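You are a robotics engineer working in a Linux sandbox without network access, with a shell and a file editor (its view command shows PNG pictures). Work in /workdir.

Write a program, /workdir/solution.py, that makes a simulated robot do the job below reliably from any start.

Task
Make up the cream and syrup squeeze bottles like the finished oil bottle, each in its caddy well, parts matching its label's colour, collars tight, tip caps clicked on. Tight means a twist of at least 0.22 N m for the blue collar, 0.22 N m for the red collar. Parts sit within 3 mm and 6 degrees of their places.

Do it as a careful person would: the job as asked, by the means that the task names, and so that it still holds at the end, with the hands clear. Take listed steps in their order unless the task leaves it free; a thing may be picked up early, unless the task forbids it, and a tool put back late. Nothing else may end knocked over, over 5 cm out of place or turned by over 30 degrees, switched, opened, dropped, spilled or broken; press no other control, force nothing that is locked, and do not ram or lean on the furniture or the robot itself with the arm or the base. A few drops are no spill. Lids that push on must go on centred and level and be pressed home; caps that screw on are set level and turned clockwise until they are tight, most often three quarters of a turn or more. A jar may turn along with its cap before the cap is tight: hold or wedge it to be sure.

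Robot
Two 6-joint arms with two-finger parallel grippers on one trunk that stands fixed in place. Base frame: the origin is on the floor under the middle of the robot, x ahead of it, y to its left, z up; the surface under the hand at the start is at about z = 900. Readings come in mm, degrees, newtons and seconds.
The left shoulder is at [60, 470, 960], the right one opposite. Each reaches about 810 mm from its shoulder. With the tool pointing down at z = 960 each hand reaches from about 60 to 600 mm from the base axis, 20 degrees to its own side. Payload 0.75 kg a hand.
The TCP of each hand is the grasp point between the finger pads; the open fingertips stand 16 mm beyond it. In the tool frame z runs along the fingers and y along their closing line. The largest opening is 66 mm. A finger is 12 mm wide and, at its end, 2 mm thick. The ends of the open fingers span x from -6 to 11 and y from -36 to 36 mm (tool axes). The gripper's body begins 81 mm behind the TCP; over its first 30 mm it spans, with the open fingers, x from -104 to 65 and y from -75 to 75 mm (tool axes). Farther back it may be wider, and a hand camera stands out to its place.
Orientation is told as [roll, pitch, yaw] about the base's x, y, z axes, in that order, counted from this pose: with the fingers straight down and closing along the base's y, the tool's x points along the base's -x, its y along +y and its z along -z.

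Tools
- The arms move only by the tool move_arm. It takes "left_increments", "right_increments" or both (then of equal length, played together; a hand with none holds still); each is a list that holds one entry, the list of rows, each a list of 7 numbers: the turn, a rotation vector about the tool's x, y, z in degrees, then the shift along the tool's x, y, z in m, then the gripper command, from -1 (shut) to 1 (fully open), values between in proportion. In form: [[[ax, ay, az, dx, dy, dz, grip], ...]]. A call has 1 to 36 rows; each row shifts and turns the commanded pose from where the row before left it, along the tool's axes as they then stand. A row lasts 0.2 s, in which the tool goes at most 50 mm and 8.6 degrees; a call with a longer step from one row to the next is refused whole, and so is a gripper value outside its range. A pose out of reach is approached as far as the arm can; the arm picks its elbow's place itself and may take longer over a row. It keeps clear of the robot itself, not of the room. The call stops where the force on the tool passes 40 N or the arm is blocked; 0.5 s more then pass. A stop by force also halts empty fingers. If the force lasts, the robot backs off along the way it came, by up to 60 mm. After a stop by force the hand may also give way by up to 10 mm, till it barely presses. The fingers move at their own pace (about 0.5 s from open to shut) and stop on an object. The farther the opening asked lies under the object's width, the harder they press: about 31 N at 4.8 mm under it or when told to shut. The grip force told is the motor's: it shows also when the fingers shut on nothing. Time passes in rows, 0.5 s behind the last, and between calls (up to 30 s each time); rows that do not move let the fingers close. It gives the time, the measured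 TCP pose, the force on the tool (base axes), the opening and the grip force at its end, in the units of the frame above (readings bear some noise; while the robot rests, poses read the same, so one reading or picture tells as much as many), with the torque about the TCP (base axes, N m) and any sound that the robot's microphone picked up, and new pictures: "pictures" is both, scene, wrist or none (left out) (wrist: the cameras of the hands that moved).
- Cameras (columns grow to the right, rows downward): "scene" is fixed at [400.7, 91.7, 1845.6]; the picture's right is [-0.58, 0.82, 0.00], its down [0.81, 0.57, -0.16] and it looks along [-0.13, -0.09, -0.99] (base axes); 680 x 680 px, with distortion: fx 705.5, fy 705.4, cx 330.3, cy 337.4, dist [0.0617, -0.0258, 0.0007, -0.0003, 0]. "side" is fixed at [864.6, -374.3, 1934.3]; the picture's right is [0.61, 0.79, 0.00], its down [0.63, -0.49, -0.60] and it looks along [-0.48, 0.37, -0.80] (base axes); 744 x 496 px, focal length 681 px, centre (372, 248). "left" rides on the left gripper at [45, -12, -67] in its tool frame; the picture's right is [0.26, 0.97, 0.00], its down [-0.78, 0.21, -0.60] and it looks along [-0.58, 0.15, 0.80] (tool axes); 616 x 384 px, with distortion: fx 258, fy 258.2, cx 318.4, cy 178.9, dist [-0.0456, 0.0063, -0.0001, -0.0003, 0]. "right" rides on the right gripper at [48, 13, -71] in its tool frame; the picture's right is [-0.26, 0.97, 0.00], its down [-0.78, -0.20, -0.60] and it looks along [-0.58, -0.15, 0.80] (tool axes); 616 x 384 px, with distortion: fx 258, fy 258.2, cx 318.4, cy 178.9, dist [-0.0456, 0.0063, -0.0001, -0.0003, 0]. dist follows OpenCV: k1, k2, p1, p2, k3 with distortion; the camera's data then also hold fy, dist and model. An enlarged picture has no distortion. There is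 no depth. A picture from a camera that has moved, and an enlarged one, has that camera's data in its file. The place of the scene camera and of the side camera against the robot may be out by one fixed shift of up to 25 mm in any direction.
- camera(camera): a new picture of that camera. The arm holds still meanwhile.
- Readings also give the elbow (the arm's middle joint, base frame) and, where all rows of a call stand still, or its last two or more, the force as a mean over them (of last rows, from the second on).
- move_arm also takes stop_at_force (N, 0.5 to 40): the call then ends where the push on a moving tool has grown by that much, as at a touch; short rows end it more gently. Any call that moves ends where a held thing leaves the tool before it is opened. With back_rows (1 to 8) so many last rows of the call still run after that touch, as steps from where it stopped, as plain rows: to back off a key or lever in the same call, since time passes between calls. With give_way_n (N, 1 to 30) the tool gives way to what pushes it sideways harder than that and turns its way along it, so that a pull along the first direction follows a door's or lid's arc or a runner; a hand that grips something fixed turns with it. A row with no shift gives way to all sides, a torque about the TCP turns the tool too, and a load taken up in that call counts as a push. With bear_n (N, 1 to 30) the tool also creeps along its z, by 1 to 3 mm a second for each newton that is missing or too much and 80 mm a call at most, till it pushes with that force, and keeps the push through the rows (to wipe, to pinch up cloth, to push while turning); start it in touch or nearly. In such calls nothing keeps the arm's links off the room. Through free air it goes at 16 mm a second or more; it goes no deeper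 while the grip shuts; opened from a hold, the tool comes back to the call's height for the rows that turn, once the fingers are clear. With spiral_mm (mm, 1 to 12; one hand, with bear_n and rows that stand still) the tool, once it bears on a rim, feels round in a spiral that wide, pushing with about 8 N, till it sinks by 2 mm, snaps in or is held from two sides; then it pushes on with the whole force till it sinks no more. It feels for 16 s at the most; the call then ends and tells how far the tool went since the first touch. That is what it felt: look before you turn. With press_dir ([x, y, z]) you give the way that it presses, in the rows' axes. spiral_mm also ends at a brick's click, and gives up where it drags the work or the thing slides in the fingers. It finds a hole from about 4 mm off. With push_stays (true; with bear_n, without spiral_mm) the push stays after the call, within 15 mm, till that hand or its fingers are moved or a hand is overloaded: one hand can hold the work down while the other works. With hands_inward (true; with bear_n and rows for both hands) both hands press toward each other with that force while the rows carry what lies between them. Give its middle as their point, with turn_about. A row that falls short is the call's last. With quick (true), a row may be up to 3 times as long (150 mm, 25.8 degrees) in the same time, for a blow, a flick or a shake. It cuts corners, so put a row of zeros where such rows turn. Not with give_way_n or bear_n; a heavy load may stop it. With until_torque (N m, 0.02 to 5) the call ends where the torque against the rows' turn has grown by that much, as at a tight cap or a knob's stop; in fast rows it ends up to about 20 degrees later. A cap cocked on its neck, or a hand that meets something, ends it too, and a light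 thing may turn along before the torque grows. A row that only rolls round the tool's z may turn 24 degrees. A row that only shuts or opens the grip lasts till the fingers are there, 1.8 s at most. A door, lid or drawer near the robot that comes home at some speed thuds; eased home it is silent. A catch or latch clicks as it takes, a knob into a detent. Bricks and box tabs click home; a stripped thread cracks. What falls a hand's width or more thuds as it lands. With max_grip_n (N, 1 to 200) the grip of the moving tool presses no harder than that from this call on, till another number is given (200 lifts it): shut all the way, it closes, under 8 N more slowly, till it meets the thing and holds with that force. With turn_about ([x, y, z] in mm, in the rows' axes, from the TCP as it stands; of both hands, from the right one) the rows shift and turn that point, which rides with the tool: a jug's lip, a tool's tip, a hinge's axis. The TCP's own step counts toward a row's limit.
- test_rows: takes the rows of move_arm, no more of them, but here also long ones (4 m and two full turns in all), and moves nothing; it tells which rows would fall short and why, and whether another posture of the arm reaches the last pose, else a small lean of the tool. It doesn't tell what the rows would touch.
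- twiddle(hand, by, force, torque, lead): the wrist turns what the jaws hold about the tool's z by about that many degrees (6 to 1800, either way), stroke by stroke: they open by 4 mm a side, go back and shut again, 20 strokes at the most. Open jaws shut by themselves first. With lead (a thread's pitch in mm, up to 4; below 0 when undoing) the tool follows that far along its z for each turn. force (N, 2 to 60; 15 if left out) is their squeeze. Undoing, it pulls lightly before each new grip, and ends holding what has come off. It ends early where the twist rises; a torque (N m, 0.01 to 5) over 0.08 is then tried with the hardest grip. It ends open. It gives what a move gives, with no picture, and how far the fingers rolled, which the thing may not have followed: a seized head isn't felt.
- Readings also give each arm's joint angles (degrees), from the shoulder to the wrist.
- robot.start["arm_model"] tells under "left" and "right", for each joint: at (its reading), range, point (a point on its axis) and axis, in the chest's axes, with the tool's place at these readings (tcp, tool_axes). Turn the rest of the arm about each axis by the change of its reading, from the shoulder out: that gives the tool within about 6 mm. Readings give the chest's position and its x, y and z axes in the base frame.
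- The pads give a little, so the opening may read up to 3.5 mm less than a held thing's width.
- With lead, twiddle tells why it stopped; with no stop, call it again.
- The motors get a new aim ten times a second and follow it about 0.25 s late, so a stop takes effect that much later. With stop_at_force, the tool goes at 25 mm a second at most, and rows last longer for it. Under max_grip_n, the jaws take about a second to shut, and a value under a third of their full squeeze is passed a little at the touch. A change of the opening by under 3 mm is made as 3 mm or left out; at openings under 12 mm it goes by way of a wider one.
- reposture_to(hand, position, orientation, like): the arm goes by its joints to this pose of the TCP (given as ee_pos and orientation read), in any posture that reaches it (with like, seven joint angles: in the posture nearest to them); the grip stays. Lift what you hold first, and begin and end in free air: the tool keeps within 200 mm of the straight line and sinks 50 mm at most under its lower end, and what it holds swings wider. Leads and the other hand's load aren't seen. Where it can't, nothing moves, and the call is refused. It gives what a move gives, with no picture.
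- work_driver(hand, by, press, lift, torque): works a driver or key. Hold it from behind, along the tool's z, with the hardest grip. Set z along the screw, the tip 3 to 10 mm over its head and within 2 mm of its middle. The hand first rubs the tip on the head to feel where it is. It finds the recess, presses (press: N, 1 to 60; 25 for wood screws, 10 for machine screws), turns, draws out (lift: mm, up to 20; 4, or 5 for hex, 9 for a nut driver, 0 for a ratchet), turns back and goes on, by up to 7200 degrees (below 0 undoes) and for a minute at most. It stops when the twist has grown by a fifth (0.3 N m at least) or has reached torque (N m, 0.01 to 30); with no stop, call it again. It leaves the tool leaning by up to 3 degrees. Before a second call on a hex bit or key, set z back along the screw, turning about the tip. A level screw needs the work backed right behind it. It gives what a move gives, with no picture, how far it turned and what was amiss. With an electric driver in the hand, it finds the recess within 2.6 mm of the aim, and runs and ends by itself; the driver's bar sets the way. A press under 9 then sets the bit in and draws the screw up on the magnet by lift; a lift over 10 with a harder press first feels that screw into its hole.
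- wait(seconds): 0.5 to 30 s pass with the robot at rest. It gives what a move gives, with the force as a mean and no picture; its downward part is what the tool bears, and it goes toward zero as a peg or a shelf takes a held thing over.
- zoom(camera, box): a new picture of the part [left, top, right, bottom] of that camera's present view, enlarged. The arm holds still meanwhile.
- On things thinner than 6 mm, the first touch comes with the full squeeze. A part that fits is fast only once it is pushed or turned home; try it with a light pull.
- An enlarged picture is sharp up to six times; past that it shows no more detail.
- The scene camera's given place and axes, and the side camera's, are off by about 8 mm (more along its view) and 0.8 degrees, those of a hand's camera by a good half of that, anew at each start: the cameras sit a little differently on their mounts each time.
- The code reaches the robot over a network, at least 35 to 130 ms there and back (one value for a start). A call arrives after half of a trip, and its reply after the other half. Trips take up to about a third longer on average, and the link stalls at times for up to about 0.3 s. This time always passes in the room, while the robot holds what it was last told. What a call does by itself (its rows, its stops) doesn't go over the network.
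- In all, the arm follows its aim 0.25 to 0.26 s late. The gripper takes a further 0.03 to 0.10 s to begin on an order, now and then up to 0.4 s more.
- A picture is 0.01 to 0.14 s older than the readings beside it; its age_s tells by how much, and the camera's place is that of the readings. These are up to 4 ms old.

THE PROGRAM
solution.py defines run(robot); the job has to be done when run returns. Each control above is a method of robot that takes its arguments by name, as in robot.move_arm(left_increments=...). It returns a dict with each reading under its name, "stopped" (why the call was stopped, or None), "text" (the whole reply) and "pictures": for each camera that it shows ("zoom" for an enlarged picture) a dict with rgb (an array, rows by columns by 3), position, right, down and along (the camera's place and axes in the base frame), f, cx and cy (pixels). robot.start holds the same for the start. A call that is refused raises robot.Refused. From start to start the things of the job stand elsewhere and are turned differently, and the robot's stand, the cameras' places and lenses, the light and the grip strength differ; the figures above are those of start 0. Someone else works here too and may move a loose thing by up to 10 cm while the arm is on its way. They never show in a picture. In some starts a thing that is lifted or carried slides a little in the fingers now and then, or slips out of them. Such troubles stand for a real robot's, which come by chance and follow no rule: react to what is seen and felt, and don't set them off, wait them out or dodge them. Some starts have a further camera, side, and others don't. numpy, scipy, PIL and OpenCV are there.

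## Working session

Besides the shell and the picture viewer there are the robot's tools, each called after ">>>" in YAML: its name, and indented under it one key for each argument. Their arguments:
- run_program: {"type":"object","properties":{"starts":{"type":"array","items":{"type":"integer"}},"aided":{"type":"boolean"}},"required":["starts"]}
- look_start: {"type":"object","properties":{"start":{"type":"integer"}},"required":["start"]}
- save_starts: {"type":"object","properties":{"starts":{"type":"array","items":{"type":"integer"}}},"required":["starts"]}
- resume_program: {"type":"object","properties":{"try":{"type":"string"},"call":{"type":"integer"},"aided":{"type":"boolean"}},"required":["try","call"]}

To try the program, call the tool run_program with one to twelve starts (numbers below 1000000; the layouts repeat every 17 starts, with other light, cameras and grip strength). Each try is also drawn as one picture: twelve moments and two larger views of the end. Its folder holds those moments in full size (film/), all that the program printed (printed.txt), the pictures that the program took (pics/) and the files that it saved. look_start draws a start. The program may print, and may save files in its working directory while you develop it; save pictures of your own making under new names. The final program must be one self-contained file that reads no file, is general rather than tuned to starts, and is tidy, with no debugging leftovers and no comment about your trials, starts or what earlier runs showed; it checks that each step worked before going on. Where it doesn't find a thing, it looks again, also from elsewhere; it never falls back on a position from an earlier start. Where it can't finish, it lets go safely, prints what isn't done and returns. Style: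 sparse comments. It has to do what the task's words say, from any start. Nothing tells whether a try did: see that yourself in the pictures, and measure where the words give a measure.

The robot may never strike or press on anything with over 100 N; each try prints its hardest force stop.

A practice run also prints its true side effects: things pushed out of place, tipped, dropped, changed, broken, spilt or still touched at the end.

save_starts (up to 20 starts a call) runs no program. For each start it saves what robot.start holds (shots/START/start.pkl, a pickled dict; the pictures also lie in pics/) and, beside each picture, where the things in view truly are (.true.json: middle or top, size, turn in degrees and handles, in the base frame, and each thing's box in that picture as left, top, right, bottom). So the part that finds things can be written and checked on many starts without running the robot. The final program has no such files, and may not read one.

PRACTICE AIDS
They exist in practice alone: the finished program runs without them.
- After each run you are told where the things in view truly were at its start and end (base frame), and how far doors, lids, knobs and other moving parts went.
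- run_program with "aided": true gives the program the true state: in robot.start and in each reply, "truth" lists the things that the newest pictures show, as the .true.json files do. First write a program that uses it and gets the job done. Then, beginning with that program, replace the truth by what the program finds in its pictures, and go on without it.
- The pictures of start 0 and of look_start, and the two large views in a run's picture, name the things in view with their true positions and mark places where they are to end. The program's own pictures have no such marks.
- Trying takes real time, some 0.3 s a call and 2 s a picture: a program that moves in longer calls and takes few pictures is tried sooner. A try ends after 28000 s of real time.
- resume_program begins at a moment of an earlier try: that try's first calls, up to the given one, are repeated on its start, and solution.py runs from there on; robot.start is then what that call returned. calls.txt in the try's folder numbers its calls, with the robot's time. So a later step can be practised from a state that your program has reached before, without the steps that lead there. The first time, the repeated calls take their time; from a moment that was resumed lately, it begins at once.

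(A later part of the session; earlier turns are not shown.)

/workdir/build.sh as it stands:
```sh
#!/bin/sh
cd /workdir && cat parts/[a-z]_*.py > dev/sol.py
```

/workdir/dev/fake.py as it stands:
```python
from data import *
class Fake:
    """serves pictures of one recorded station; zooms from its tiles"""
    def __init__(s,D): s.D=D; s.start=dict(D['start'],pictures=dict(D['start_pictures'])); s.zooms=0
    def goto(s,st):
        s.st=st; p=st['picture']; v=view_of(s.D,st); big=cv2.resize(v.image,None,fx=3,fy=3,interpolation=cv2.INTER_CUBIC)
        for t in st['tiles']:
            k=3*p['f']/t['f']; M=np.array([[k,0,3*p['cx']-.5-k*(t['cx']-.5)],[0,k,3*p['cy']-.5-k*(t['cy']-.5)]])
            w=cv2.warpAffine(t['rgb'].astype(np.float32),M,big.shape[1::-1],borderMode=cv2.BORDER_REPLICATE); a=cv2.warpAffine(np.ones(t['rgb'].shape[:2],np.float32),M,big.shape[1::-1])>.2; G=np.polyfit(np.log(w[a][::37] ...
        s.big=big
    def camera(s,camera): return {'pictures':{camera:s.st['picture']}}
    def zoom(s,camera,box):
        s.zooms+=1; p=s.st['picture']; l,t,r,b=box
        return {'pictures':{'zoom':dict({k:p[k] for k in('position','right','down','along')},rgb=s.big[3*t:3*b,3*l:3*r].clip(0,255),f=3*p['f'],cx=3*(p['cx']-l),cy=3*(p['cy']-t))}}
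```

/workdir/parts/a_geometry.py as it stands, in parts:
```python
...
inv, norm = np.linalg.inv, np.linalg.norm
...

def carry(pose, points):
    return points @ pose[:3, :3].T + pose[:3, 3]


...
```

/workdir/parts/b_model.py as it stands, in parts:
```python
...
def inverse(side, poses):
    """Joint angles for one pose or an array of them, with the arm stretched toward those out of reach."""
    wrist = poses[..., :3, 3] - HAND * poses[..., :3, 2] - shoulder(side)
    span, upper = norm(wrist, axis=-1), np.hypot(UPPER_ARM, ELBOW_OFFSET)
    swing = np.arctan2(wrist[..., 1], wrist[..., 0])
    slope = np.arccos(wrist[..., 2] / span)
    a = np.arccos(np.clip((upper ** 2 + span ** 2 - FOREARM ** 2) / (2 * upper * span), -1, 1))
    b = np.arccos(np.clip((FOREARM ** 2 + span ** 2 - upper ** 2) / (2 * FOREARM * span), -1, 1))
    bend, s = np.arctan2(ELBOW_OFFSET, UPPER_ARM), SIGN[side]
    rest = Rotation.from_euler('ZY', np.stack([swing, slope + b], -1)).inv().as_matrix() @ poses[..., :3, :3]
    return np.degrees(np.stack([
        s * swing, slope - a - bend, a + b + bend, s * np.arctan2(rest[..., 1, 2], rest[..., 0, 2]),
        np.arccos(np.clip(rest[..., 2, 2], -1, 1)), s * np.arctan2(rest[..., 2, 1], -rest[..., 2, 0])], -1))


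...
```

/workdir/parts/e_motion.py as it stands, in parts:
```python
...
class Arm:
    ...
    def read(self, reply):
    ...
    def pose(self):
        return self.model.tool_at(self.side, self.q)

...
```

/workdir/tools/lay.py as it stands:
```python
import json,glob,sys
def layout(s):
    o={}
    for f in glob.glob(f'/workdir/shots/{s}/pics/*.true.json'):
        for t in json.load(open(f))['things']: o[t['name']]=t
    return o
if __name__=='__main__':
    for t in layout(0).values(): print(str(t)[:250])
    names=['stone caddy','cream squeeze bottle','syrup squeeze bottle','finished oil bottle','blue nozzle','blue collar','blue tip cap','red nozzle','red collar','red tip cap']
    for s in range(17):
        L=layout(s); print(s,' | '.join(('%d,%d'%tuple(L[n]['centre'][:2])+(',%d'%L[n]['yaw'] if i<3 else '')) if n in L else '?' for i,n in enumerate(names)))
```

```bash
cd /workdir; cat parts/d_eyes.py parts/e_motion.py
```

```text
COLOURS = ('blue', 'red')
THINGS = ['caddy', 'green oil'] + [f'{c} {kind}' for kind in ('collar', 'nozzle', 'bottle', 'cap') for c in COLOURS]
UPRIGHT = {'bottle': [turn('z', yaw) for yaw in range(0, 90, 15)], 'oil': [turn('z', yaw) for yaw in range(0, 90, 15)]}
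GOOD = 0.6


class Eyes:
    """Finds the things in pictures and keeps the model true to them."""

    def __init__(self, robot, model, arms):
        self.robot, self.model, self.arms = robot, model, arms
        self.sought, self.labels = set(THINGS), {}
        self.fixed = [camera for camera in ('scene', 'side') if camera in robot.start['pictures']]
        for camera in self.fixed:
            model.put(camera, None, picture_pose(robot.start['pictures'][camera]), (0.8, 0.8, 0.8, 14, 14, 14))

    def make_view(self, camera, picture, white=None):
        arm = self.arms.get(camera)
        joints = arm and (inverse(camera, picture_pose(picture) @ inv(arm.mount)), arm.opening)
        return View(camera, picture, joints, white)

    def wide(self, camera):
        return self.make_view(camera, self.robot.camera(camera=camera)['pictures'][camera])

    def points(self, name):
        return carry(self.model.pose(name), self.model.things[name][0].rings.reshape(-1, 3))

    def close_up(self, view, points):
        """An enlargement of the part of a wide view in which the points lie."""
        pixels = view.project(carry(inv(self.model.pose(view.camera)), points))
        size = view.size * np.clip(1.25 * (np.ptp(pixels, axis=0) / view.size).max() + 0.07, 0.2, 1)
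        middle = np.clip((pixels.min(0) + pixels.max(0)) / 2, size / 2, view.size - size / 2)
        box = np.r_[middle - size / 2, middle + size / 2].astype(int).tolist()
        picture = self.robot.zoom(camera=view.camera, box=box)['pictures']['zoom']
        return self.make_view(view.camera, picture, view.white)

    def register(self, view, names=None):
        """Corrects the model by the things that show as expected. Gives these, and those that plainly don't."""
        names = [name for name in names or THINGS if name not in self.sought]
        absent = set()
        while True:
            fit = Fit(self.model, view, names)
            quality = fit.run()
            worst = min(quality.values(), default=1)
            if worst >= GOOD:
                fit.accept()
                return set(quality), absent
            fit.reject()
            poor = {name for name in quality if quality[name] < min(worst + 0.15, GOOD)}
            absent |= {name for name in poor if fit.lines[name].share > 0.5}
            names = [name for name in names if name not in poor]

    def confirm(self, view, name, pose):
        """Checks in an enlargement whether a thing has about this pose; if so, the model takes it."""
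        model, square = self.model, kind_of(name) in UPRIGHT
        saved, best = model.snapshot(), None
        close = self.close_up(view, carry(pose, SHAPES[kind_of(name)].rings.reshape(-1, 3)))
        for yaw in (0, 30, 60) if square else (0, 0):
            if best and best[0] > 0.85:
                break
            turning = 8 if square else 2.5 * (name == 'caddy')
            model.add_thing(name, None, pose @ turn('z', yaw), (0, 0, turning, 150, 150, 0))
            pin(model, view, name, 4 if turning else 2)
            fit = Fit(model, close, [name])
            quality = fit.run().get(name, 0)
            if quality > (best[0] if best else GOOD) and fit.lines[name].share > 0.5:
                fit.accept()
                best = quality, model.snapshot()
            model.restore(saved)
        if best:
            model.restore(best[1])
            model.loosen(name, (0, 0, 3 * square, 0.7, 0.7, 0))
            self.sought.discard(name)
        return bool(best)

    def search(self, view):
        """Looks for the things whose places are not known."""
        model = self.model
        for name in [name for name in THINGS if name in self.sought]:
            camera, kind = model.pose(view.camera), kind_of(name)
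            if kind == 'caddy':
                found = caddy_candidates(view, camera)[:2]
            else:
                layer = unexplained(model, view, colour_of(name), self.sought)
                found = part_candidates(view, layer, camera, SHAPES[kind], UPRIGHT.get(kind, [np.eye(4)]))[:3]
            for _, pose in found:
                if name in model.things and (model.pose(name)[:3, 0] @ pose[:3, 0]) < 0:
                    pose = pose @ turn('z', 180)
                if self.confirm(view, name, pose):
                    break

    def read_labels(self, view):
        """Notes the colours on the caddy's long faces, in front of each well, where this view shows them best."""
        model, bodies = self.model, visible_bodies(self.model, view)
        if 'caddy' in self.sought or 'caddy' not in bodies:
            return
        camera = bodies.pop('caddy')[2]
        for face, end in itertools.product((-1, 1), repeat=2):
            points = label_points(face, end)
            sight = camera[:3, 3] - points.mean(0)
            sharpness = face * sight[1] / norm(sight) ** 2 * view.f
            points = carry(inv(camera), points)
            pixels = view.project(points)
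            free = view.shows(pixels) & (trace(bodies.values(), view.rays(pixels), 4)[0] > norm(points, axis=1))
            if free.mean() > 0.5 and sharpness > self.labels.get((face, end), (0.2, 0))[0]:
                u, v = np.rint(pixels[free]).astype(int).T
                self.labels[face, end] = sharpness, (view.maps[BLUE, v, u] - view.maps[RED, v, u]).mean()

    def blue_end(self):
        """Toward which end of the caddy its labels want the blue bottle: 1, -1, or 0 while they are unread."""
        vote = sum(end * blueness for (_, end), (_, blueness) in self.labels.items())
        return int(np.sign(vote)) if abs(vote) > 0.3 else 0


def label_points(face, end):
    return np.array([(end * x, 42.0 * face, z) for x in range(28, 70, 4) for z in range(11, 26, 2)])


# ---------------------------------------------------------------- free space

# A place is (x, y, z, heading, tilt): the fingers close level and lean from straight down toward the heading.

def hand_pose(places):
    places = np.asarray(places, float)
    pose = np.zeros(places.shape[:-1] + (4, 4))
    angles = np.stack([places[..., 3], 180 - places[..., 4]], -1)
    pose[..., :3, :3] = Rotation.from_euler('ZY', angles, degrees=True).as_matrix()
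    pose[..., :3, 3], pose[..., 3, 3] = places[..., :3], 1
    return pose


def raised(place, up=0.0, back=0.0):
    """One place or many, moved upward and backward along the fingers."""
    return np.concatenate([place[..., :3] + [0, 0, up] - back * hand_pose(place)[..., :3, 2], place[..., 3:]], -1)


def between(places, step=20.0, angle=5.0):
    path = [np.array(places[:1])]
    for a, b in zip(places, places[1:]):
        count = int(np.ceil(max(norm(b[:3] - a[:3]) / step, norm(b[3:] - a[3:]) / angle, 1)))
        path.append(np.linspace(a, b, count + 1)[1:])
    return np.concatenate(path)


def hand_balls(side, opening):
    """The hand as balls (x, y, z, radius) in the tool frame."""
    balls = [(x, s * (opening / 2 + y), z, 0)
             for z, xs, ys in ((16, (-3, 9), (0, 3)), (4, (-7, 12), (1, 8)), (-8, (-11, 14), (2, 14)),
                               (-20, (-15, 0, 16), (3, 20)), (-35, (-21, 0, 22), (4, 33)),
                               (-50, (-27, 0, 28), (4, 37)), (-66, (-27, 0, 28), (4, 37)))
             for x in xs for y in ys for s in (-1, 1)]
    balls += [(x, y, -93, 15) for x in (-14, 14) for y in np.linspace(-62, 62, 7)]
    balls += [(54, 14 * SIGN[side], -80, 18), (42, 7 * SIGN[side], -97, 15), (-48, 0, -117, 24), (-80, 0, -117, 32)]
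    return np.array(balls + [(0, 0, z, 36) for z in (-130, -165, -200)], float)


# Upright prisms (half length, half width, corner radius, height) that enclose each kind of thing.
PRISMS = {'caddy': [(92, 42, 6, 36)], 'bottle': [(23.6, 23.6, 9.5, 106), (15, 15, 15, 124)],
          'nozzle': [(14, 14, 14, 11), (8, 8, 8, 32), (4, 4, 4, 50)], 'collar': [(19.3, 19.3, 19.3, 16)],
          'cap': [(7.4, 7.4, 7.4, 18)], 'oil': [(23.6, 23.6, 9.5, 106), (19.3, 19.3, 19.3, 130), (8, 8, 8, 170)]}


def prisms(kind, pose):
    """Rows of x, y, yaw, half length, half width, corner radius and top."""
    if lean(pose) > 20:
        shape = SHAPES[kind]
        x, y, z = carry(pose, shape.middle)
        return [(x, y, 0, shape.radius, shape.radius, shape.radius, z + shape.radius)]
    return [(*pose[:2, 3], bearing(pose[:3, 0]), a, b, r, pose[2, 3] + top) for a, b, r, top in PRISMS[kind]]


def distances(points, obstacles):
    """Distance from each point to the nearest prism."""
    x, y, yaw, a, b, r, top = np.reshape(obstacles, (-1, 7)).T
    c, s = np.cos(np.radians(yaw)), np.sin(np.radians(yaw))
    dx, dy = points[..., :1] - x, points[..., 1:2] - y
    u, v = abs(c * dx + s * dy) - a + r, abs(c * dy - s * dx) - b + r
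    beside = np.hypot(np.maximum(u, 0), np.maximum(v, 0)) + np.minimum(np.maximum(u, v), 0) - r
    above = points[..., 2:3] - top
    gap = np.hypot(np.maximum(beside, 0), np.maximum(above, 0)) + np.minimum(np.maximum(beside, above), 0)
    return gap.min(-1, initial=99.0)


def ease(side, places):
    """How many degrees the arm keeps, at each place, from its limits and from its straight elbow and wrist."""
    q = inverse(side, hand_pose(places))
    return np.minimum(q - [-120, -75, 30, -125, 14, -165], [120, 67, 160, 125, 122, 165] - q).min(-1)


def clearance(side, places, balls, obstacles):
    """How many mm the balls and the forearm keep from the obstacles, and the hand's body from the counter."""
    poses = hand_pose(places)
    points = np.einsum('nij,kj->nki', poses[:, :3, :3], balls[:, :3]) + poses[:, None, :3, 3]
    q = np.radians(inverse(side, poses))
    slope, swing = q[:, 1] + q[:, 2], SIGN[side] * q[:, 0]
    forearm = np.c_[np.sin(slope) * np.cos(swing), np.sin(slope) * np.sin(swing), np.cos(slope)]
    wrist = poses[:, :3, 3] - HAND * poses[:, :3, 2]
    arm = wrist[:, None] - forearm[:, None] * np.arange(40, 201, 40)[:, None]
    gaps = np.minimum(distances(points, obstacles), points[..., 2] - TABLE + 15 * (balls[:, 3] == 0)) - balls[:, 3]
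    return np.minimum(gaps.min(1), distances(arm, obstacles).min(1) - 32)


def route(side, start, goal, balls, obstacles):
    """The shortest roomy path of places from start to goal, or None."""
    def cost(corners):
        path = between(corners, 15)
        if ease(side, path).min() < min(0, ends_ease):
            return np.inf
        poses = hand_pose(path)
        floor = (poses[:, 2, :3] @ balls[:, :3].T - balls[:, 3]).min(1) + path[:, 2] - TABLE
        room = np.minimum(clearance(side, path, balls, obstacles), floor)
        away = np.minimum(norm(path[:, :3] - start[:3], axis=1), norm(path[:, :3] - goal[:3], axis=1))
        if (room < np.minimum(min(room[0], room[-1], 5) - 2 + away / 6, 10)).any():
            return np.inf
        return len(path) + (np.maximum(28 - room, 0) ** 2).sum() / 60

    ends_ease = ease(side, np.array([start, goal])).min() - 0.5
    choices = [[start, goal]]
    for height in np.arange(min(start[2], goal[2]) + 20, 1220, 25):
        choices.append([start, raised(start, max(height - start[2], 0)), raised(goal, max(height - goal[2], 0)), goal])
    costs = [cost(corners) for corners in choices]
    for attempt in range(600):
        if attempt >= 40 and min(costs) < np.inf:
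            break
        lifts = [raised(end, RANDOM.uniform(0, max(1170 - end[2], 20))) for end in (start, goal)]
        middle = lifts[0] + (lifts[1] - lifts[0]) * RANDOM.uniform(0.2, 0.8)
        middle[:2] += (shoulder(side)[:2] - middle[:2]) * RANDOM.uniform(-0.1, 0.4) + RANDOM.normal(0, 30, 2)
        middle[2:4] += RANDOM.uniform(0, 100), RANDOM.normal(0, 10)
        choices.append([start, lifts[0], middle, lifts[1], goal])
        costs.append(cost(choices[-1]))
    return choices[np.argmin(costs)] if min(costs) < np.inf else None


# ---------------------------------------------------------------- arm

class Trouble(Exception):
    """A step did not go as meant."""


def friction(q, way):
    """How many degrees each joint's command must lead it while it turns this way (1 or -1 for each)."""
    slopes = np.sin(np.radians([q[1], q[1] + q[2], q[1] + q[2] + q[4]]))
    reach = (ELBOW_OFFSET + slopes @ [UPPER_ARM, FOREARM, HAND] - 450) / 100
    sag = [0.05, -1 - 0.27 * reach, -0.1, -0.1, 0.1 - 0.7 * slopes[2], 0.05]
    return sag + way * np.array([0.08, 0.92 + 0.1 * reach, 0.18, 0.06, 0.13, 0.08])


class Arm:
    """Steers one arm to true poses, allowing for its calibration and for the friction in its joints."""

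    def __init__(self, robot, model, side):
        self.robot, self.model, self.side, self.sounds = robot, model, side, []
        self.read(robot.start)
        self.way, self.bias, self.in_step = np.ones(6), np.zeros((2, 6)), True
        self.command, self.grip = forward(side, self.q + [0, -0.8, 0, 0, 0, 0]), 1.0
        self.place = np.r_[self.reading[:3, 3], robot.start[side + '_orientation'][2], 0]
        self.mount = inv(self.reading) @ picture_pose(robot.start['pictures'][side])
        self.held, self.pivot = None, np.zeros(3)
        model.add_arm(side, self.mount)
        model.set_arm(side, self.q, self.opening)

    def read(self, reply):
        self.opening = reply[self.side + '_grip_width']
        self.force, self.torque = (np.array(reply[self.side + key]) for key in ('_ft_force', '_wrist_torque'))
        self.sounds += [line for line in reply.get('text', '').splitlines() if line.startswith('heard')]
        self.reading = shift(*reply[self.side + '_ee_pos'])
        self.reading[:3, :3] = Rotation.from_euler(
            'xyz', reply[self.side + '_orientation'], degrees=True).as_matrix() @ np.diag([-1.0, 1, -1])
        self.q = inverse(self.side, self.reading)

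    def pose(self):
        return self.model.tool_at(self.side, self.q)

    def lead(self, q):
        return friction(q, self.way) + np.where(self.way > 0, self.bias[1], self.bias[0])

    def send(self, poses, **options):
        rows = []
        for pose in poses:
            turning, moving = turn_between(self.command, pose), pose[:3, 3] - self.command[:3, 3]
            count = int(max(norm(turning) / 8, norm(moving) / 45)) + 1
            for _ in range(count):
                rows.append([*turning / count, *self.command[:3, :3].T @ moving / count / 1000, self.grip])
                self.command = shift(*moving / count) @ self.command
                self.command[:3, :3] = self.command[:3, :3] @ Rotation.from_rotvec(
                    turning / count, degrees=True).as_matrix()
        for k in range(0, len(rows), 36):
            reply = self.robot.move_arm(**{self.side + '_increments': [np.array(rows[k:k + 36]).tolist()]}, **options)
            self.read(reply)
            self.model.set_arm(self.side, self.q, self.opening)
            if reply['stopped']:
                self.halt(reply['stopped'])
        if norm(self.command[:3, 3] - self.reading[:3, 3]) > 70:
            self.halt('the arm fell short')

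    def halt(self, reason):
        """After a stop the robot's command is known only to lie near the reading."""
        pose = self.pose()
        heading = bearing(pose[:3, 1]) - 90
        self.place = np.r_[pose[:3, 3], self.place[3] + wrap(heading - self.place[3]), 180 - lean(pose)]
        self.command, self.in_step = forward(self.side, self.q + friction(self.q, 0)), False
        raise Trouble(reason)

    def joints_near(self, place, last):
        """Joints for a place. The shoulder has much play, so the tool tilts a little before that turns back."""
        pose = hand_pose(place)
        q = self.model.joints_for(self.side, pose)
        if (q[1] - last[1]) * self.way[1] < 0:
            tilted = pose @ shift(*self.pivot) @ turn('y', 1) @ shift(*-self.pivot)
            slack = inverse(self.side, tilted) - inverse(self.side, pose)
            if abs(last[1] - q[1]) < 0.8 * abs(slack[1]):
                q += slack * (last[1] - q[1]) / slack[1]
        return q

    def follow(self, places, touching=False):
        """Goes through the places, one row each, and learns from the miss; not from its height while touching."""
        q, poses = self.q, []
        for place in places:
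            last, q = q, self.joints_near(place, q)
            self.way = np.where(abs(q - last) > 0.03, np.sign(q - last), self.way)
            poses.append(forward(self.side, q + self.lead(q)))
        self.place = np.array(places[-1], float)
        self.send(poses + poses[-1:] * (1 + (len(poses) > 4)))
        if not self.in_step:
            self.command, self.in_step = forward(self.side, self.q + self.lead(self.q)), len(poses) > 2
            return
        if touching:
            q = inverse(self.side, shift(z=-self.miss()[2]) @ forward(self.side, q))
        own = np.array([self.way < 0, self.way > 0])
        self.bias += np.clip(0.7 * (q - self.q), -1, 1) * np.where(own, 1, [1, 0.5, 1, 1, 1, 1])

    def miss(self):
        """From where the pivot is to where it should be."""
        return carry(hand_pose(self.place), self.pivot) - carry(self.pose(), self.pivot)

    def move(self, place, step=10.0, touching=False):
        self.follow(between([self.place, place], step)[1:], touching)

    def settle(self, place, tolerance=0.6, tries=7):
        for _ in range(tries):
            self.move(place)
            if norm(self.miss() * [1, 1, 0.5]) < tolerance:
                break

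    def set_grip(self, opening, force=200):
        self.grip = float(np.clip(opening / 33 - 1, -1, 1))
        self.send([self.command], max_grip_n=force)
```

```bash
cd /workdir; cat parts/f_plan.py; cat dev/t15.py; cat dev/t12.py; cat dev/dbg.py
```

```text
# ---------------------------------------------------------------- planning

PARTS = ('bottle', 'nozzle', 'collar', 'cap')
# Grip height and width; height of the seat in the caddy or bottle; over the seat, where the part is clear of
# everything and where it enters its narrow fit.
FIT = {kind: SimpleNamespace(grip=grip, width=width, seat=seat, clear=clear, entry=entry)
       for kind, grip, width, seat, clear, entry in [
           ('bottle', 78.5, 46.8, 8.0, 28, 28), ('nozzle', 22.0, 15.0, 115.2, 9, 9),
           ('collar', 11.5, 37.3, 118.9, 46, 10), ('cap', 12.5, 13.8, 151.8, 13, 13)]}
PAD = np.array([1.5, 0, 10.5])
COLLAR_TIGHT, PITCH = 113.1, 3.0
TILTS = np.array([21, 28, 35, 42, 49, 56, 63.0])
NO_WAY = 1000.0


def open_width(kind):
    return min(FIT[kind].width + 23, 66)


def grip_places(kind, position, headings, tilts):
    """Places at which the pads hold a thing that stands at position."""
    places = np.stack(np.broadcast_arrays(0.0, 0.0, 0.0, headings, tilts), -1)
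    places[..., :3] = position + [0, 0, FIT[kind].grip] - hand_pose(places)[..., :3, :3] @ PAD
    return places


def strain(side, stations, balls, obstacles):
    """How awkward it is to pass through stations (arrays of places of one shape); NO_WAY where it can't be done."""
    places = np.reshape(stations, (len(stations), -1, 5))
    spare = ease(side, places).min(0)
    room = np.zeros(len(spare))
    middle = places[0, 0, :2]
    near = [prism for prism in obstacles if norm(prism[:2] - middle) < 330]
    if (spare > 0).any():
        room[spare > 0] = np.min([clearance(side, row[spare > 0], balls, near) for row in places], 0)
    cost = np.maximum(16 - room, 0) ** 2 / 12 + np.maximum(14 - spare, 0) ** 2 / 30
    return np.where(room > 3, cost, NO_WAY).reshape(np.shape(stations)[1:-1])


def best_grips(side, kind, pose, obstacles, moves):
    """For each tilt, the cost and heading of the best grip on a thing; moves are its (up, back) displacements."""
    radial = bearing(pose[:3, 3] - shoulder(side))
    turns = np.arange(-84, 85, 12.0)
    if kind == 'bottle':
        turns = wrap(bearing(pose[:3, 0]) - radial, 90) + np.array([-90, 0, 90])
    places = grip_places(kind, pose[:3, 3], radial + turns, TILTS[:, None])
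    stations = [raised(places, up, back) for up, back in moves]
    cost = strain(side, stations, hand_balls(side, open_width(kind)), obstacles) + (turns / 45) ** 2
    return cost.min(1) + ((TILTS - 34) / 14) ** 2, radial + turns[cost.argmin(1)]


def taking(side, kind, pose, obstacles):
    return best_grips(side, kind, pose, obstacles, [(0, 0), (0, 22), (0, 45), (35, 0)])


def putting(side, kind, pose, obstacles):
    return best_grips(side, kind, pose, obstacles, [(0, 0), (FIT[kind].clear + 14, 0), (6, 22), (12, 45)])


def plan_transfer(kind, source, target, obstacles, sides=SIGN):
    """The arm, tilt and headings with which one grip best takes a thing from source to target."""
    plans = []
    for side in sides:
        (take, take_heading), (put, put_heading) = (
            taking(side, kind, source, obstacles), putting(side, kind, target, obstacles))
        k = np.argmin(take + put)
        plans.append(SimpleNamespace(cost=take[k] + put[k], side=side, tilt=TILTS[k], take=take_heading[k],
                                     put=put_heading[k], spot=None))
    return min(plans, key=lambda plan: plan.cost)


def free_spots(known, obstacles):
    """Spots between places where things were seen standing, roomiest first."""
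    spots = np.array([np.r_[(a + b) / 2, TABLE + 5] for a, b in itertools.combinations_with_replacement(known, 2)])
    room, chosen = distances(spots, obstacles), []
    for k in np.argsort(-room):
        if room[k] > 38 and all(norm(spots[k, :2] - other) > 45 for other in chosen):
            chosen.append(spots[k, :2])
    return chosen


def plan_move(kind, source, target, obstacles, known):
    """A transfer to the target, or to a spot on the counter from which a second one gets there more easily."""
    best = plan_transfer(kind, source, target, obstacles)
    if best.cost > 25:
        for spot in free_spots(known, obstacles)[:10]:
            pose = on_table(*spot, bearing(np.r_[spot, 0] - [60, 0, 0]))
            first = plan_transfer(kind, source, pose, obstacles)
            if first.cost + 15 < best.cost:
                first.cost += 15 + plan_transfer(kind, pose, target, obstacles).cost
                first.spot = pose
                best = min(best, first, key=lambda plan: plan.cost)
    return best


def plan_strokes(position, obstacles):
    """The arm, tilt and headings, from first to last, for the longest easy strokes on a collar."""
    best = SimpleNamespace(cost=NO_WAY)
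    for side in SIGN:
        headings = bearing(position - shoulder(side)) + np.arange(90, -91, -10.0)
        places = grip_places('collar', position, headings, TILTS[:, None])
        balls = hand_balls(side, 52)
        cost = strain(side, [places, raised(places, -6)], balls, obstacles)
        way_in = strain(side, [raised(places, 6, 22), raised(places, 12, 45)], balls, obstacles)
        for k, (i, j) in itertools.product(range(len(TILTS)), itertools.combinations(range(len(headings)), 2)):
            total = (cost[k, i:j + 1].max() + way_in[k, i:j + 1].min() + 70 / (j - i) + ((TILTS[k] - 34) / 14) ** 2
                     + abs(i + j - 18) / 8)
            if 2 <= j - i <= 10 and total < best.cost:
                best = SimpleNamespace(cost=total, side=side, tilt=TILTS[k], first=headings[i], last=headings[j],
                                       entry=headings[i + way_in[k, i:j + 1].argmin()])
    return best
from dbg import *
from lay import layout
def obst(P,skip): return [p for n,T in P.items() if n not in skip for p in prisms(kind_of(n),T)]
for k in map(int,sys.argv[1:]) if sys.argv[1:] else range(17):
    TR=truths(layout(k)); t0=time.time()
    for order in(COLOURS,COLOURS[::-1]):
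        P={n:on_table(*t['centre'][:2],t['yaw']) for n,t in TR.items()}; known=[T[:2,3] for T in P.values()]; o=''; tot=0
        for c in order:
            well=P['caddy']@shift(-48 if c=='blue' else 48,0,8); stack=[f'{c} {x}' for x in PARTS]
            for i,kind in enumerate(PARTS):
                n=f'{c} {kind}'; tg=well if i==0 else well@shift(z=FIT[kind].seat)
                p=plan_move(kind,P[n],tg,obst(P,stack[:i+1])+(prisms('bottle',well)[:1] if i else []),known); P[n]=tg; tot+=p.cost
                o+=' %s%d:%.0f%s'%(p.side[0],p.tilt,p.cost,'*' if p.spot is not None else '')
                if kind=='collar':
                    p=plan_strokes(tg[:3,3],obst(P,stack[:3])+prisms('bottle',well)[:1]); tot+=p.cost; o+=' [%s%d %d:%.0f]'%(p.side[0],p.tilt,p.first-p.last,p.cost) if p.cost<NO_WAY else ' [none]'
            o+=' |'
        print(k,order[0][0],'%4.0f'%tot,o,'%.0fs'%(time.time()-t0))
from fake import *
LOG=[]; SU=[]; FITS=[]; ims=[]
run0=Fit.run
def run1(f):
    q=run0(f); f.q=min(q.values(),default=0); FITS.append(f); return q
Fit.run=run1
c0=Eyes.confirm
def c1(e,view,name,pose,*a):
    FITS.clear(); ok=c0(e,view,name,pose,*a); last=max(FITS,key=lambda f:f.q); l=last.lines.get(name); err=norm(pose[:2,3]-TR[name]['centre'][:2])
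    if len(sys.argv)==2: print('  ',name,ok,['%.2f/%.0f'%(f.q,getattr(f,'surprise',0)) for f in FITS],e.model.x[e.model.slot[view.camera]]*[57,57,57,1,1,1])
    if l is not None:
        LOG.append((name,err<60 and min(TR,key=lambda n:norm((pose[:2,3]-OFF)-TR[n]['centre'][:2]))==name,ok,l.quality,l.share,*l.parts,len(e.robot.st['tiles'])>0))
        if LOG[-1][1]!=ok or(ok and l.quality<.72): im=paint(last,text='%d %s %s'%(k,name,LOG[-1][1])); ims.append(cv2.resize(im,None,fx=300/im.shape[0],fy=300/im.shape[0]))
    return ok
Eyes.confirm=c1
for k in map(int,sys.argv[1:]) if sys.argv[1:] else range(17):
    D=load(k); TR=D['truth']; r=Fake(D); t0=time.time(); OFF=0
    if k%2: r.start['pictures'].pop('side')
    m=Model(); arms={s:Arm(r,m,s) for s in SIGN}; e=Eyes(r,m,arms); o=''
    for st in D['stations']:
        c=st['cam']
        if c not in SIGN and c not in e.fixed: continue
        r.goto(st); v=e.wide(c)
        if v.arm: e.register(v,[f'{c} finger {j}' for j in(-1,1)])
        if st['tag']=='P': continue
        seen,absent=e.register(v); SU.append(FITS[-1].surprise if seen else 0); e.search(v); e.read_labels(v); o+=' %s%d/%d'%(st['tag'][:2],len(seen),len(e.sought))+''.join('!'+n for n in absent)
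    E=np.array([m.pose(n)[:2,3]-TR[n]['centre'][:2] for n in THINGS if n not in e.sought]); T=m.pose('caddy')
    print(k,o,'err',E.mean(0).round(1),abs(E-E.mean(0)).max().round(1),'blue',e.blue_end()*np.sign(np.cos(np.radians(bearing(T[:3,0])-TR['caddy']['yaw']))),'z',r.zooms,'%.0fs'%(time.time()-t0),flush=True)
pickle.dump(LOG,open('/workdir/dev/log12.pkl','wb')); cv2.imwrite('/workdir/view/a.png',mont(ims[:12],4))
for kind in SHAPES:
  for tr in(1,0):
    a=np.array([l[2:] for l in LOG if kind_of(l[0])==kind and l[1]==tr],float)
    if len(a): print(kind,tr,len(a),'ok %.2f'%a[:,0].mean(),np.percentile(a[:,1:7],5 if tr else 100,axis=0),np.median(a[:,1:7],0))
print('surprise',np.percentile(SU,[50,90,100]))
import os
os.environ.setdefault('OMP_NUM_THREADS','1'); os.environ.setdefault('OPENBLAS_NUM_THREADS','1')
import sys,pickle,time,json
sys.path[:0]=['/workdir/dev','/workdir/tools']
import sol
from sol import *
from mont import mont
np.set_printoptions(precision=2,suppress=True,linewidth=170)
NAMES={'stone caddy':'caddy','cream squeeze bottle':'blue bottle','syrup squeeze bottle':'red bottle','finished oil bottle':'green oil'}
for c in('red','blue'): NAMES.update({c+' nozzle':c+' nozzle',c+' collar':c+' collar',c+' tip cap':c+' cap'})
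def truths(tr):
    if isinstance(tr,dict): tr=tr.values()
    return {NAMES[t['name']]:t for t in tr if t['name'] in NAMES}
def paint(fit,scale=1,flip=None,text=''):
    v=fit.view; im=cv2.resize(np.clip(v.image,0,255).astype(np.uint8)[...,::-1].copy(),None,fx=scale,fy=scale,interpolation=cv2.INTER_CUBIC)
    for n,l in fit.lines.items():
        for u,ch in zip(l.pixels,l.channel): cv2.circle(im,tuple(np.round(((u+.5)*scale-.5)*16).astype(int)),14,(0,255,0) if ch else (255,0,255),-1,cv2.LINE_AA,4)
    flip=v.camera in SIGN if flip is None else flip
    if flip: im=im[::-1,::-1].copy()
    for n,l in fit.lines.items():
        u=l.pixels.mean(0); u=(v.size-u if flip else u)*scale
        if hasattr(l,'quality'): cv2.putText(im,'%.2f'%l.quality,tuple(u.astype(int)),0,0.45,(0,255,255),1,cv2.LINE_AA)
    cv2.putText(im,text,(4,14),0,0.5,(255,255,255),1,cv2.LINE_AA)
    return im
def reading(r,side):
    T=shift(*r[side+'_ee_pos']); T[:3,:3]=Rotation.from_euler('xyz',r[side+'_orientation'],degrees=True).as_matrix()@np.diag([-1.,1,-1]); return T
```

```bash
cd /workdir; python3 - <<'E'
import re
p='parts/b_model.py'; s=open(p).read()
s=s.replace("""    rest = Rotation.from_euler('ZY', np.stack([swing, slope + b], -1)).inv().as_matrix() @ poses[..., :3, :3]
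""","""    rest = np.swapaxes(swung(swing, slope + b), -1, -2) @ poses[..., :3, :3]
""")
open(p,'w').write(s)
p='parts/a_geometry.py'; s=open(p).read()
s=s.replace('''def carry(pose, points):''','''def swung(yaw, pitch):
    """Rotation matrices for a turn about z followed by one about the new y, in radians."""
    cy, sy, cp, sp = np.cos(yaw), np.sin(yaw), np.cos(pitch), np.sin(pitch)
    return np.stack([cy * cp, -sy, cy * sp, sy * cp, cy, sy * sp, -sp, 0 * sp, cp], -1).reshape(np.shape(yaw) + (3, 3))


def carry(pose, points):''')
open(p,'w').write(s)
p='parts/e_motion.py'; s=open(p).read()
s=s.replace("""    angles = np.stack([places[..., 3], 180 - places[..., 4]], -1)
    pose[..., :3, :3] = Rotation.from_euler('ZY', angles, degrees=True).as_matrix()
""","""    pose[..., :3, :3] = swung(np.radians(places[..., 3]), np.radians(180 - places[..., 4]))
""")
open(p,'w').write(s)
E
./build.sh; git add -A parts dev/*.py tools/*.py build.sh >/dev/null 2>&1; git -c user.name=x -c user.email=x@x commit -qm "parts" ; timeout 550 python3 dev/t15.py
```

```text
0 b 1028  l28:2 l35:0 l35:0 [l28 100:10] l42:1 | r42:1002 l35:0 l35:0 [r49 100:12] l35:0 | 3s
0 r   26  l28:2 l35:0 l35:0 [l28 100:10] l35:0 | l28:2 l35:0 l35:0 [l28 100:10] l42:1 | 5s
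1 b   33  l35:1 l35:0 l35:0 [l28 100:10] l35:0 | r49:4 r42:1 l42:1 [r49 80:14] r42:2 | 2s
1 r   31  r49:4 r42:1 l42:1 [l49 100:12] r42:2 | l35:1 l35:0 l35:0 [l28 100:10] l35:0 | 4s
2 b   52  l35:1 l35:0 l35:0 [l28 100:10] l35:1 | l49:4 l56:9 l35:0 [l28 100:10] l49:16 | 2s
2 r   41  l49:6 l56:9 l35:0 [l28 100:10] l42:1 | l42:2 l35:0 l28:0 [l21 90:11] l35:1 | 4s
3 b   30  l35:2 l35:0 l42:1 [l49 100:12] l42:1 | r35:2 r35:0 r35:0 [r42 100:11] r35:0 | 2s
3 r   28  r35:0 r35:0 r35:0 [r42 100:11] r35:0 | l35:2 l35:0 l42:1 [l49 100:12] l42:1 | 4s
4 b   50  l35:1 l35:0 l35:0 [l42 100:11] l35:0 | l49:4 r56:7 r35:15* [l28 100:10] l42:1 | 6s
4 r   58  l49:4 r56:7 r35:15* [l28 100:10] l42:1 | l49:6 l35:0 l35:0 [r49 80:14] l35:0 | 11s
5 b   31  l35:2 l35:0 l42:1 [l49 100:12] l42:1 | l49:3 l35:0 l42:2 [l28 100:10] l35:0 | 2s
5 r 1068  l49:3 l35:0 l42:2 [l28 100:10] l35:0 | l35:1002 l35:0 l35:3 [l56 20:47] l42:1 | 4s
6 b   33  l35:0 l35:1 l35:0 [l42 100:11] l35:0 | r49:3 l49:2 l49:5 [l28 100:10] l35:0 | 2s
6 r   93  r49:3 l49:2 r35:21* [l28 100:10] l42:3 | l56:19 l42:4 l35:0 [l28 30:31] l35:0 | 7s
7 b   39  l35:1 r35:0 l35:1 [l28 100:10] l35:0 | r42:3 r35:0 r35:1 [r28 49:22] r35:0 | 2s
7 r   27  r35:2 r35:0 r35:0 [r42 100:11] r35:0 | l35:2 r35:0 l35:1 [l28 100:10] l35:0 | 5s
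8 b   28  l35:1 l21:4 l35:0 [l28 100:10] l35:0 | r35:1 l35:0 r35:0 [r35 100:10] r35:0 | 2s
8 r   28  r35:1 l35:0 r35:0 [r35 100:10] r35:0 | l35:1 l21:4 l35:0 [l28 100:10] l35:0 | 4s
9 b   25  l35:1 l35:0 l35:1 [l28 100:10] l35:0 | r35:1 l35:1 r35:0 [r42 100:11] r35:0 | 2s
9 r   25  r35:1 l35:0 r35:0 [r42 100:11] r35:0 | l35:1 l35:0 l35:1 [l28 100:10] l35:0 | 4s
10 b 1030  r49:5 r49:3 l35:1000 [l28 100:10] l35:0 | r35:1 r35:0 r35:0 [r35 100:10] r35:0 | 4s
10 r 1044  r28:2 r35:0 r35:0 [r35 100:10] r35:0 | r35:18* r49:3 l35:1000 [l28 100:10] l35:0 | 10s
11 b 1056  r35:1002 r35:0 r42:1 [r28 100:10] r35:0 | r35:19* r42:1 r42:5 [l56 80:15] r49:3 | 3s
11 r 1036  r42:2 r42:1 r42:3 [r49 80:14] r42:5 | r35:1001 r35:0 r42:1 [r28 100:10] r35:0 | 5s
12 b   29  l42:2 l35:0 r35:1 [r42 100:12] l42:1 | r42:2 r35:0 r35:0 [l28 100:10] r35:0 | 2s
12 r   39  r35:1 r35:0 r35:0 [l28 100:10] r35:0 | l49:5 l35:1 l42:2 [r42 50:19] l42:1 | 4s
13 b   35  l35:3 l35:0 l35:0 [l28 100:10] l35:0 | l49:4 l42:2 l35:3 [l21 90:12] l35:0 | 2s
13 r   34  l49:3 l42:2 l28:5 [l28 100:10] l35:0 | l35:3 l35:0 l35:0 [l28 100:10] l35:0 | 5s
14 b   25  r35:1 r35:0 r35:0 [r28 100:10] r35:0 | r42:2 r28:1 r35:0 [r28 100:10] r35:0 | 2s
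14 r   33  r35:0 r49:8 r35:0 [r28 100:10] r35:0 | r42:3 r35:0 r35:0 [r21 100:11] r35:0 | 5s
15 b 1025  l35:1 l35:2 l35:0 [l28 100:10] l35:0 | r35:1 r35:0 r35:0 [r28 100:10] r35:1000 | 5s
15 r   50  r35:2 r35:0 r35:0 [r28 100:10] l21:24* | l35:1 l35:2 l35:0 [l28 100:10] l35:0 | 10s
16 b   27  l35:0 l35:0 l35:0 [l28 100:10] l35:0 | r42:3 l35:0 l35:1 [r49 100:12] r42:1 | 2s
16 r   26  r35:1 r35:0 l35:1 [l42 100:11] r42:1 | l35:0 l35:0 l35:0 [l28 100:10] l35:0 | 4sbash: git: command not found
```

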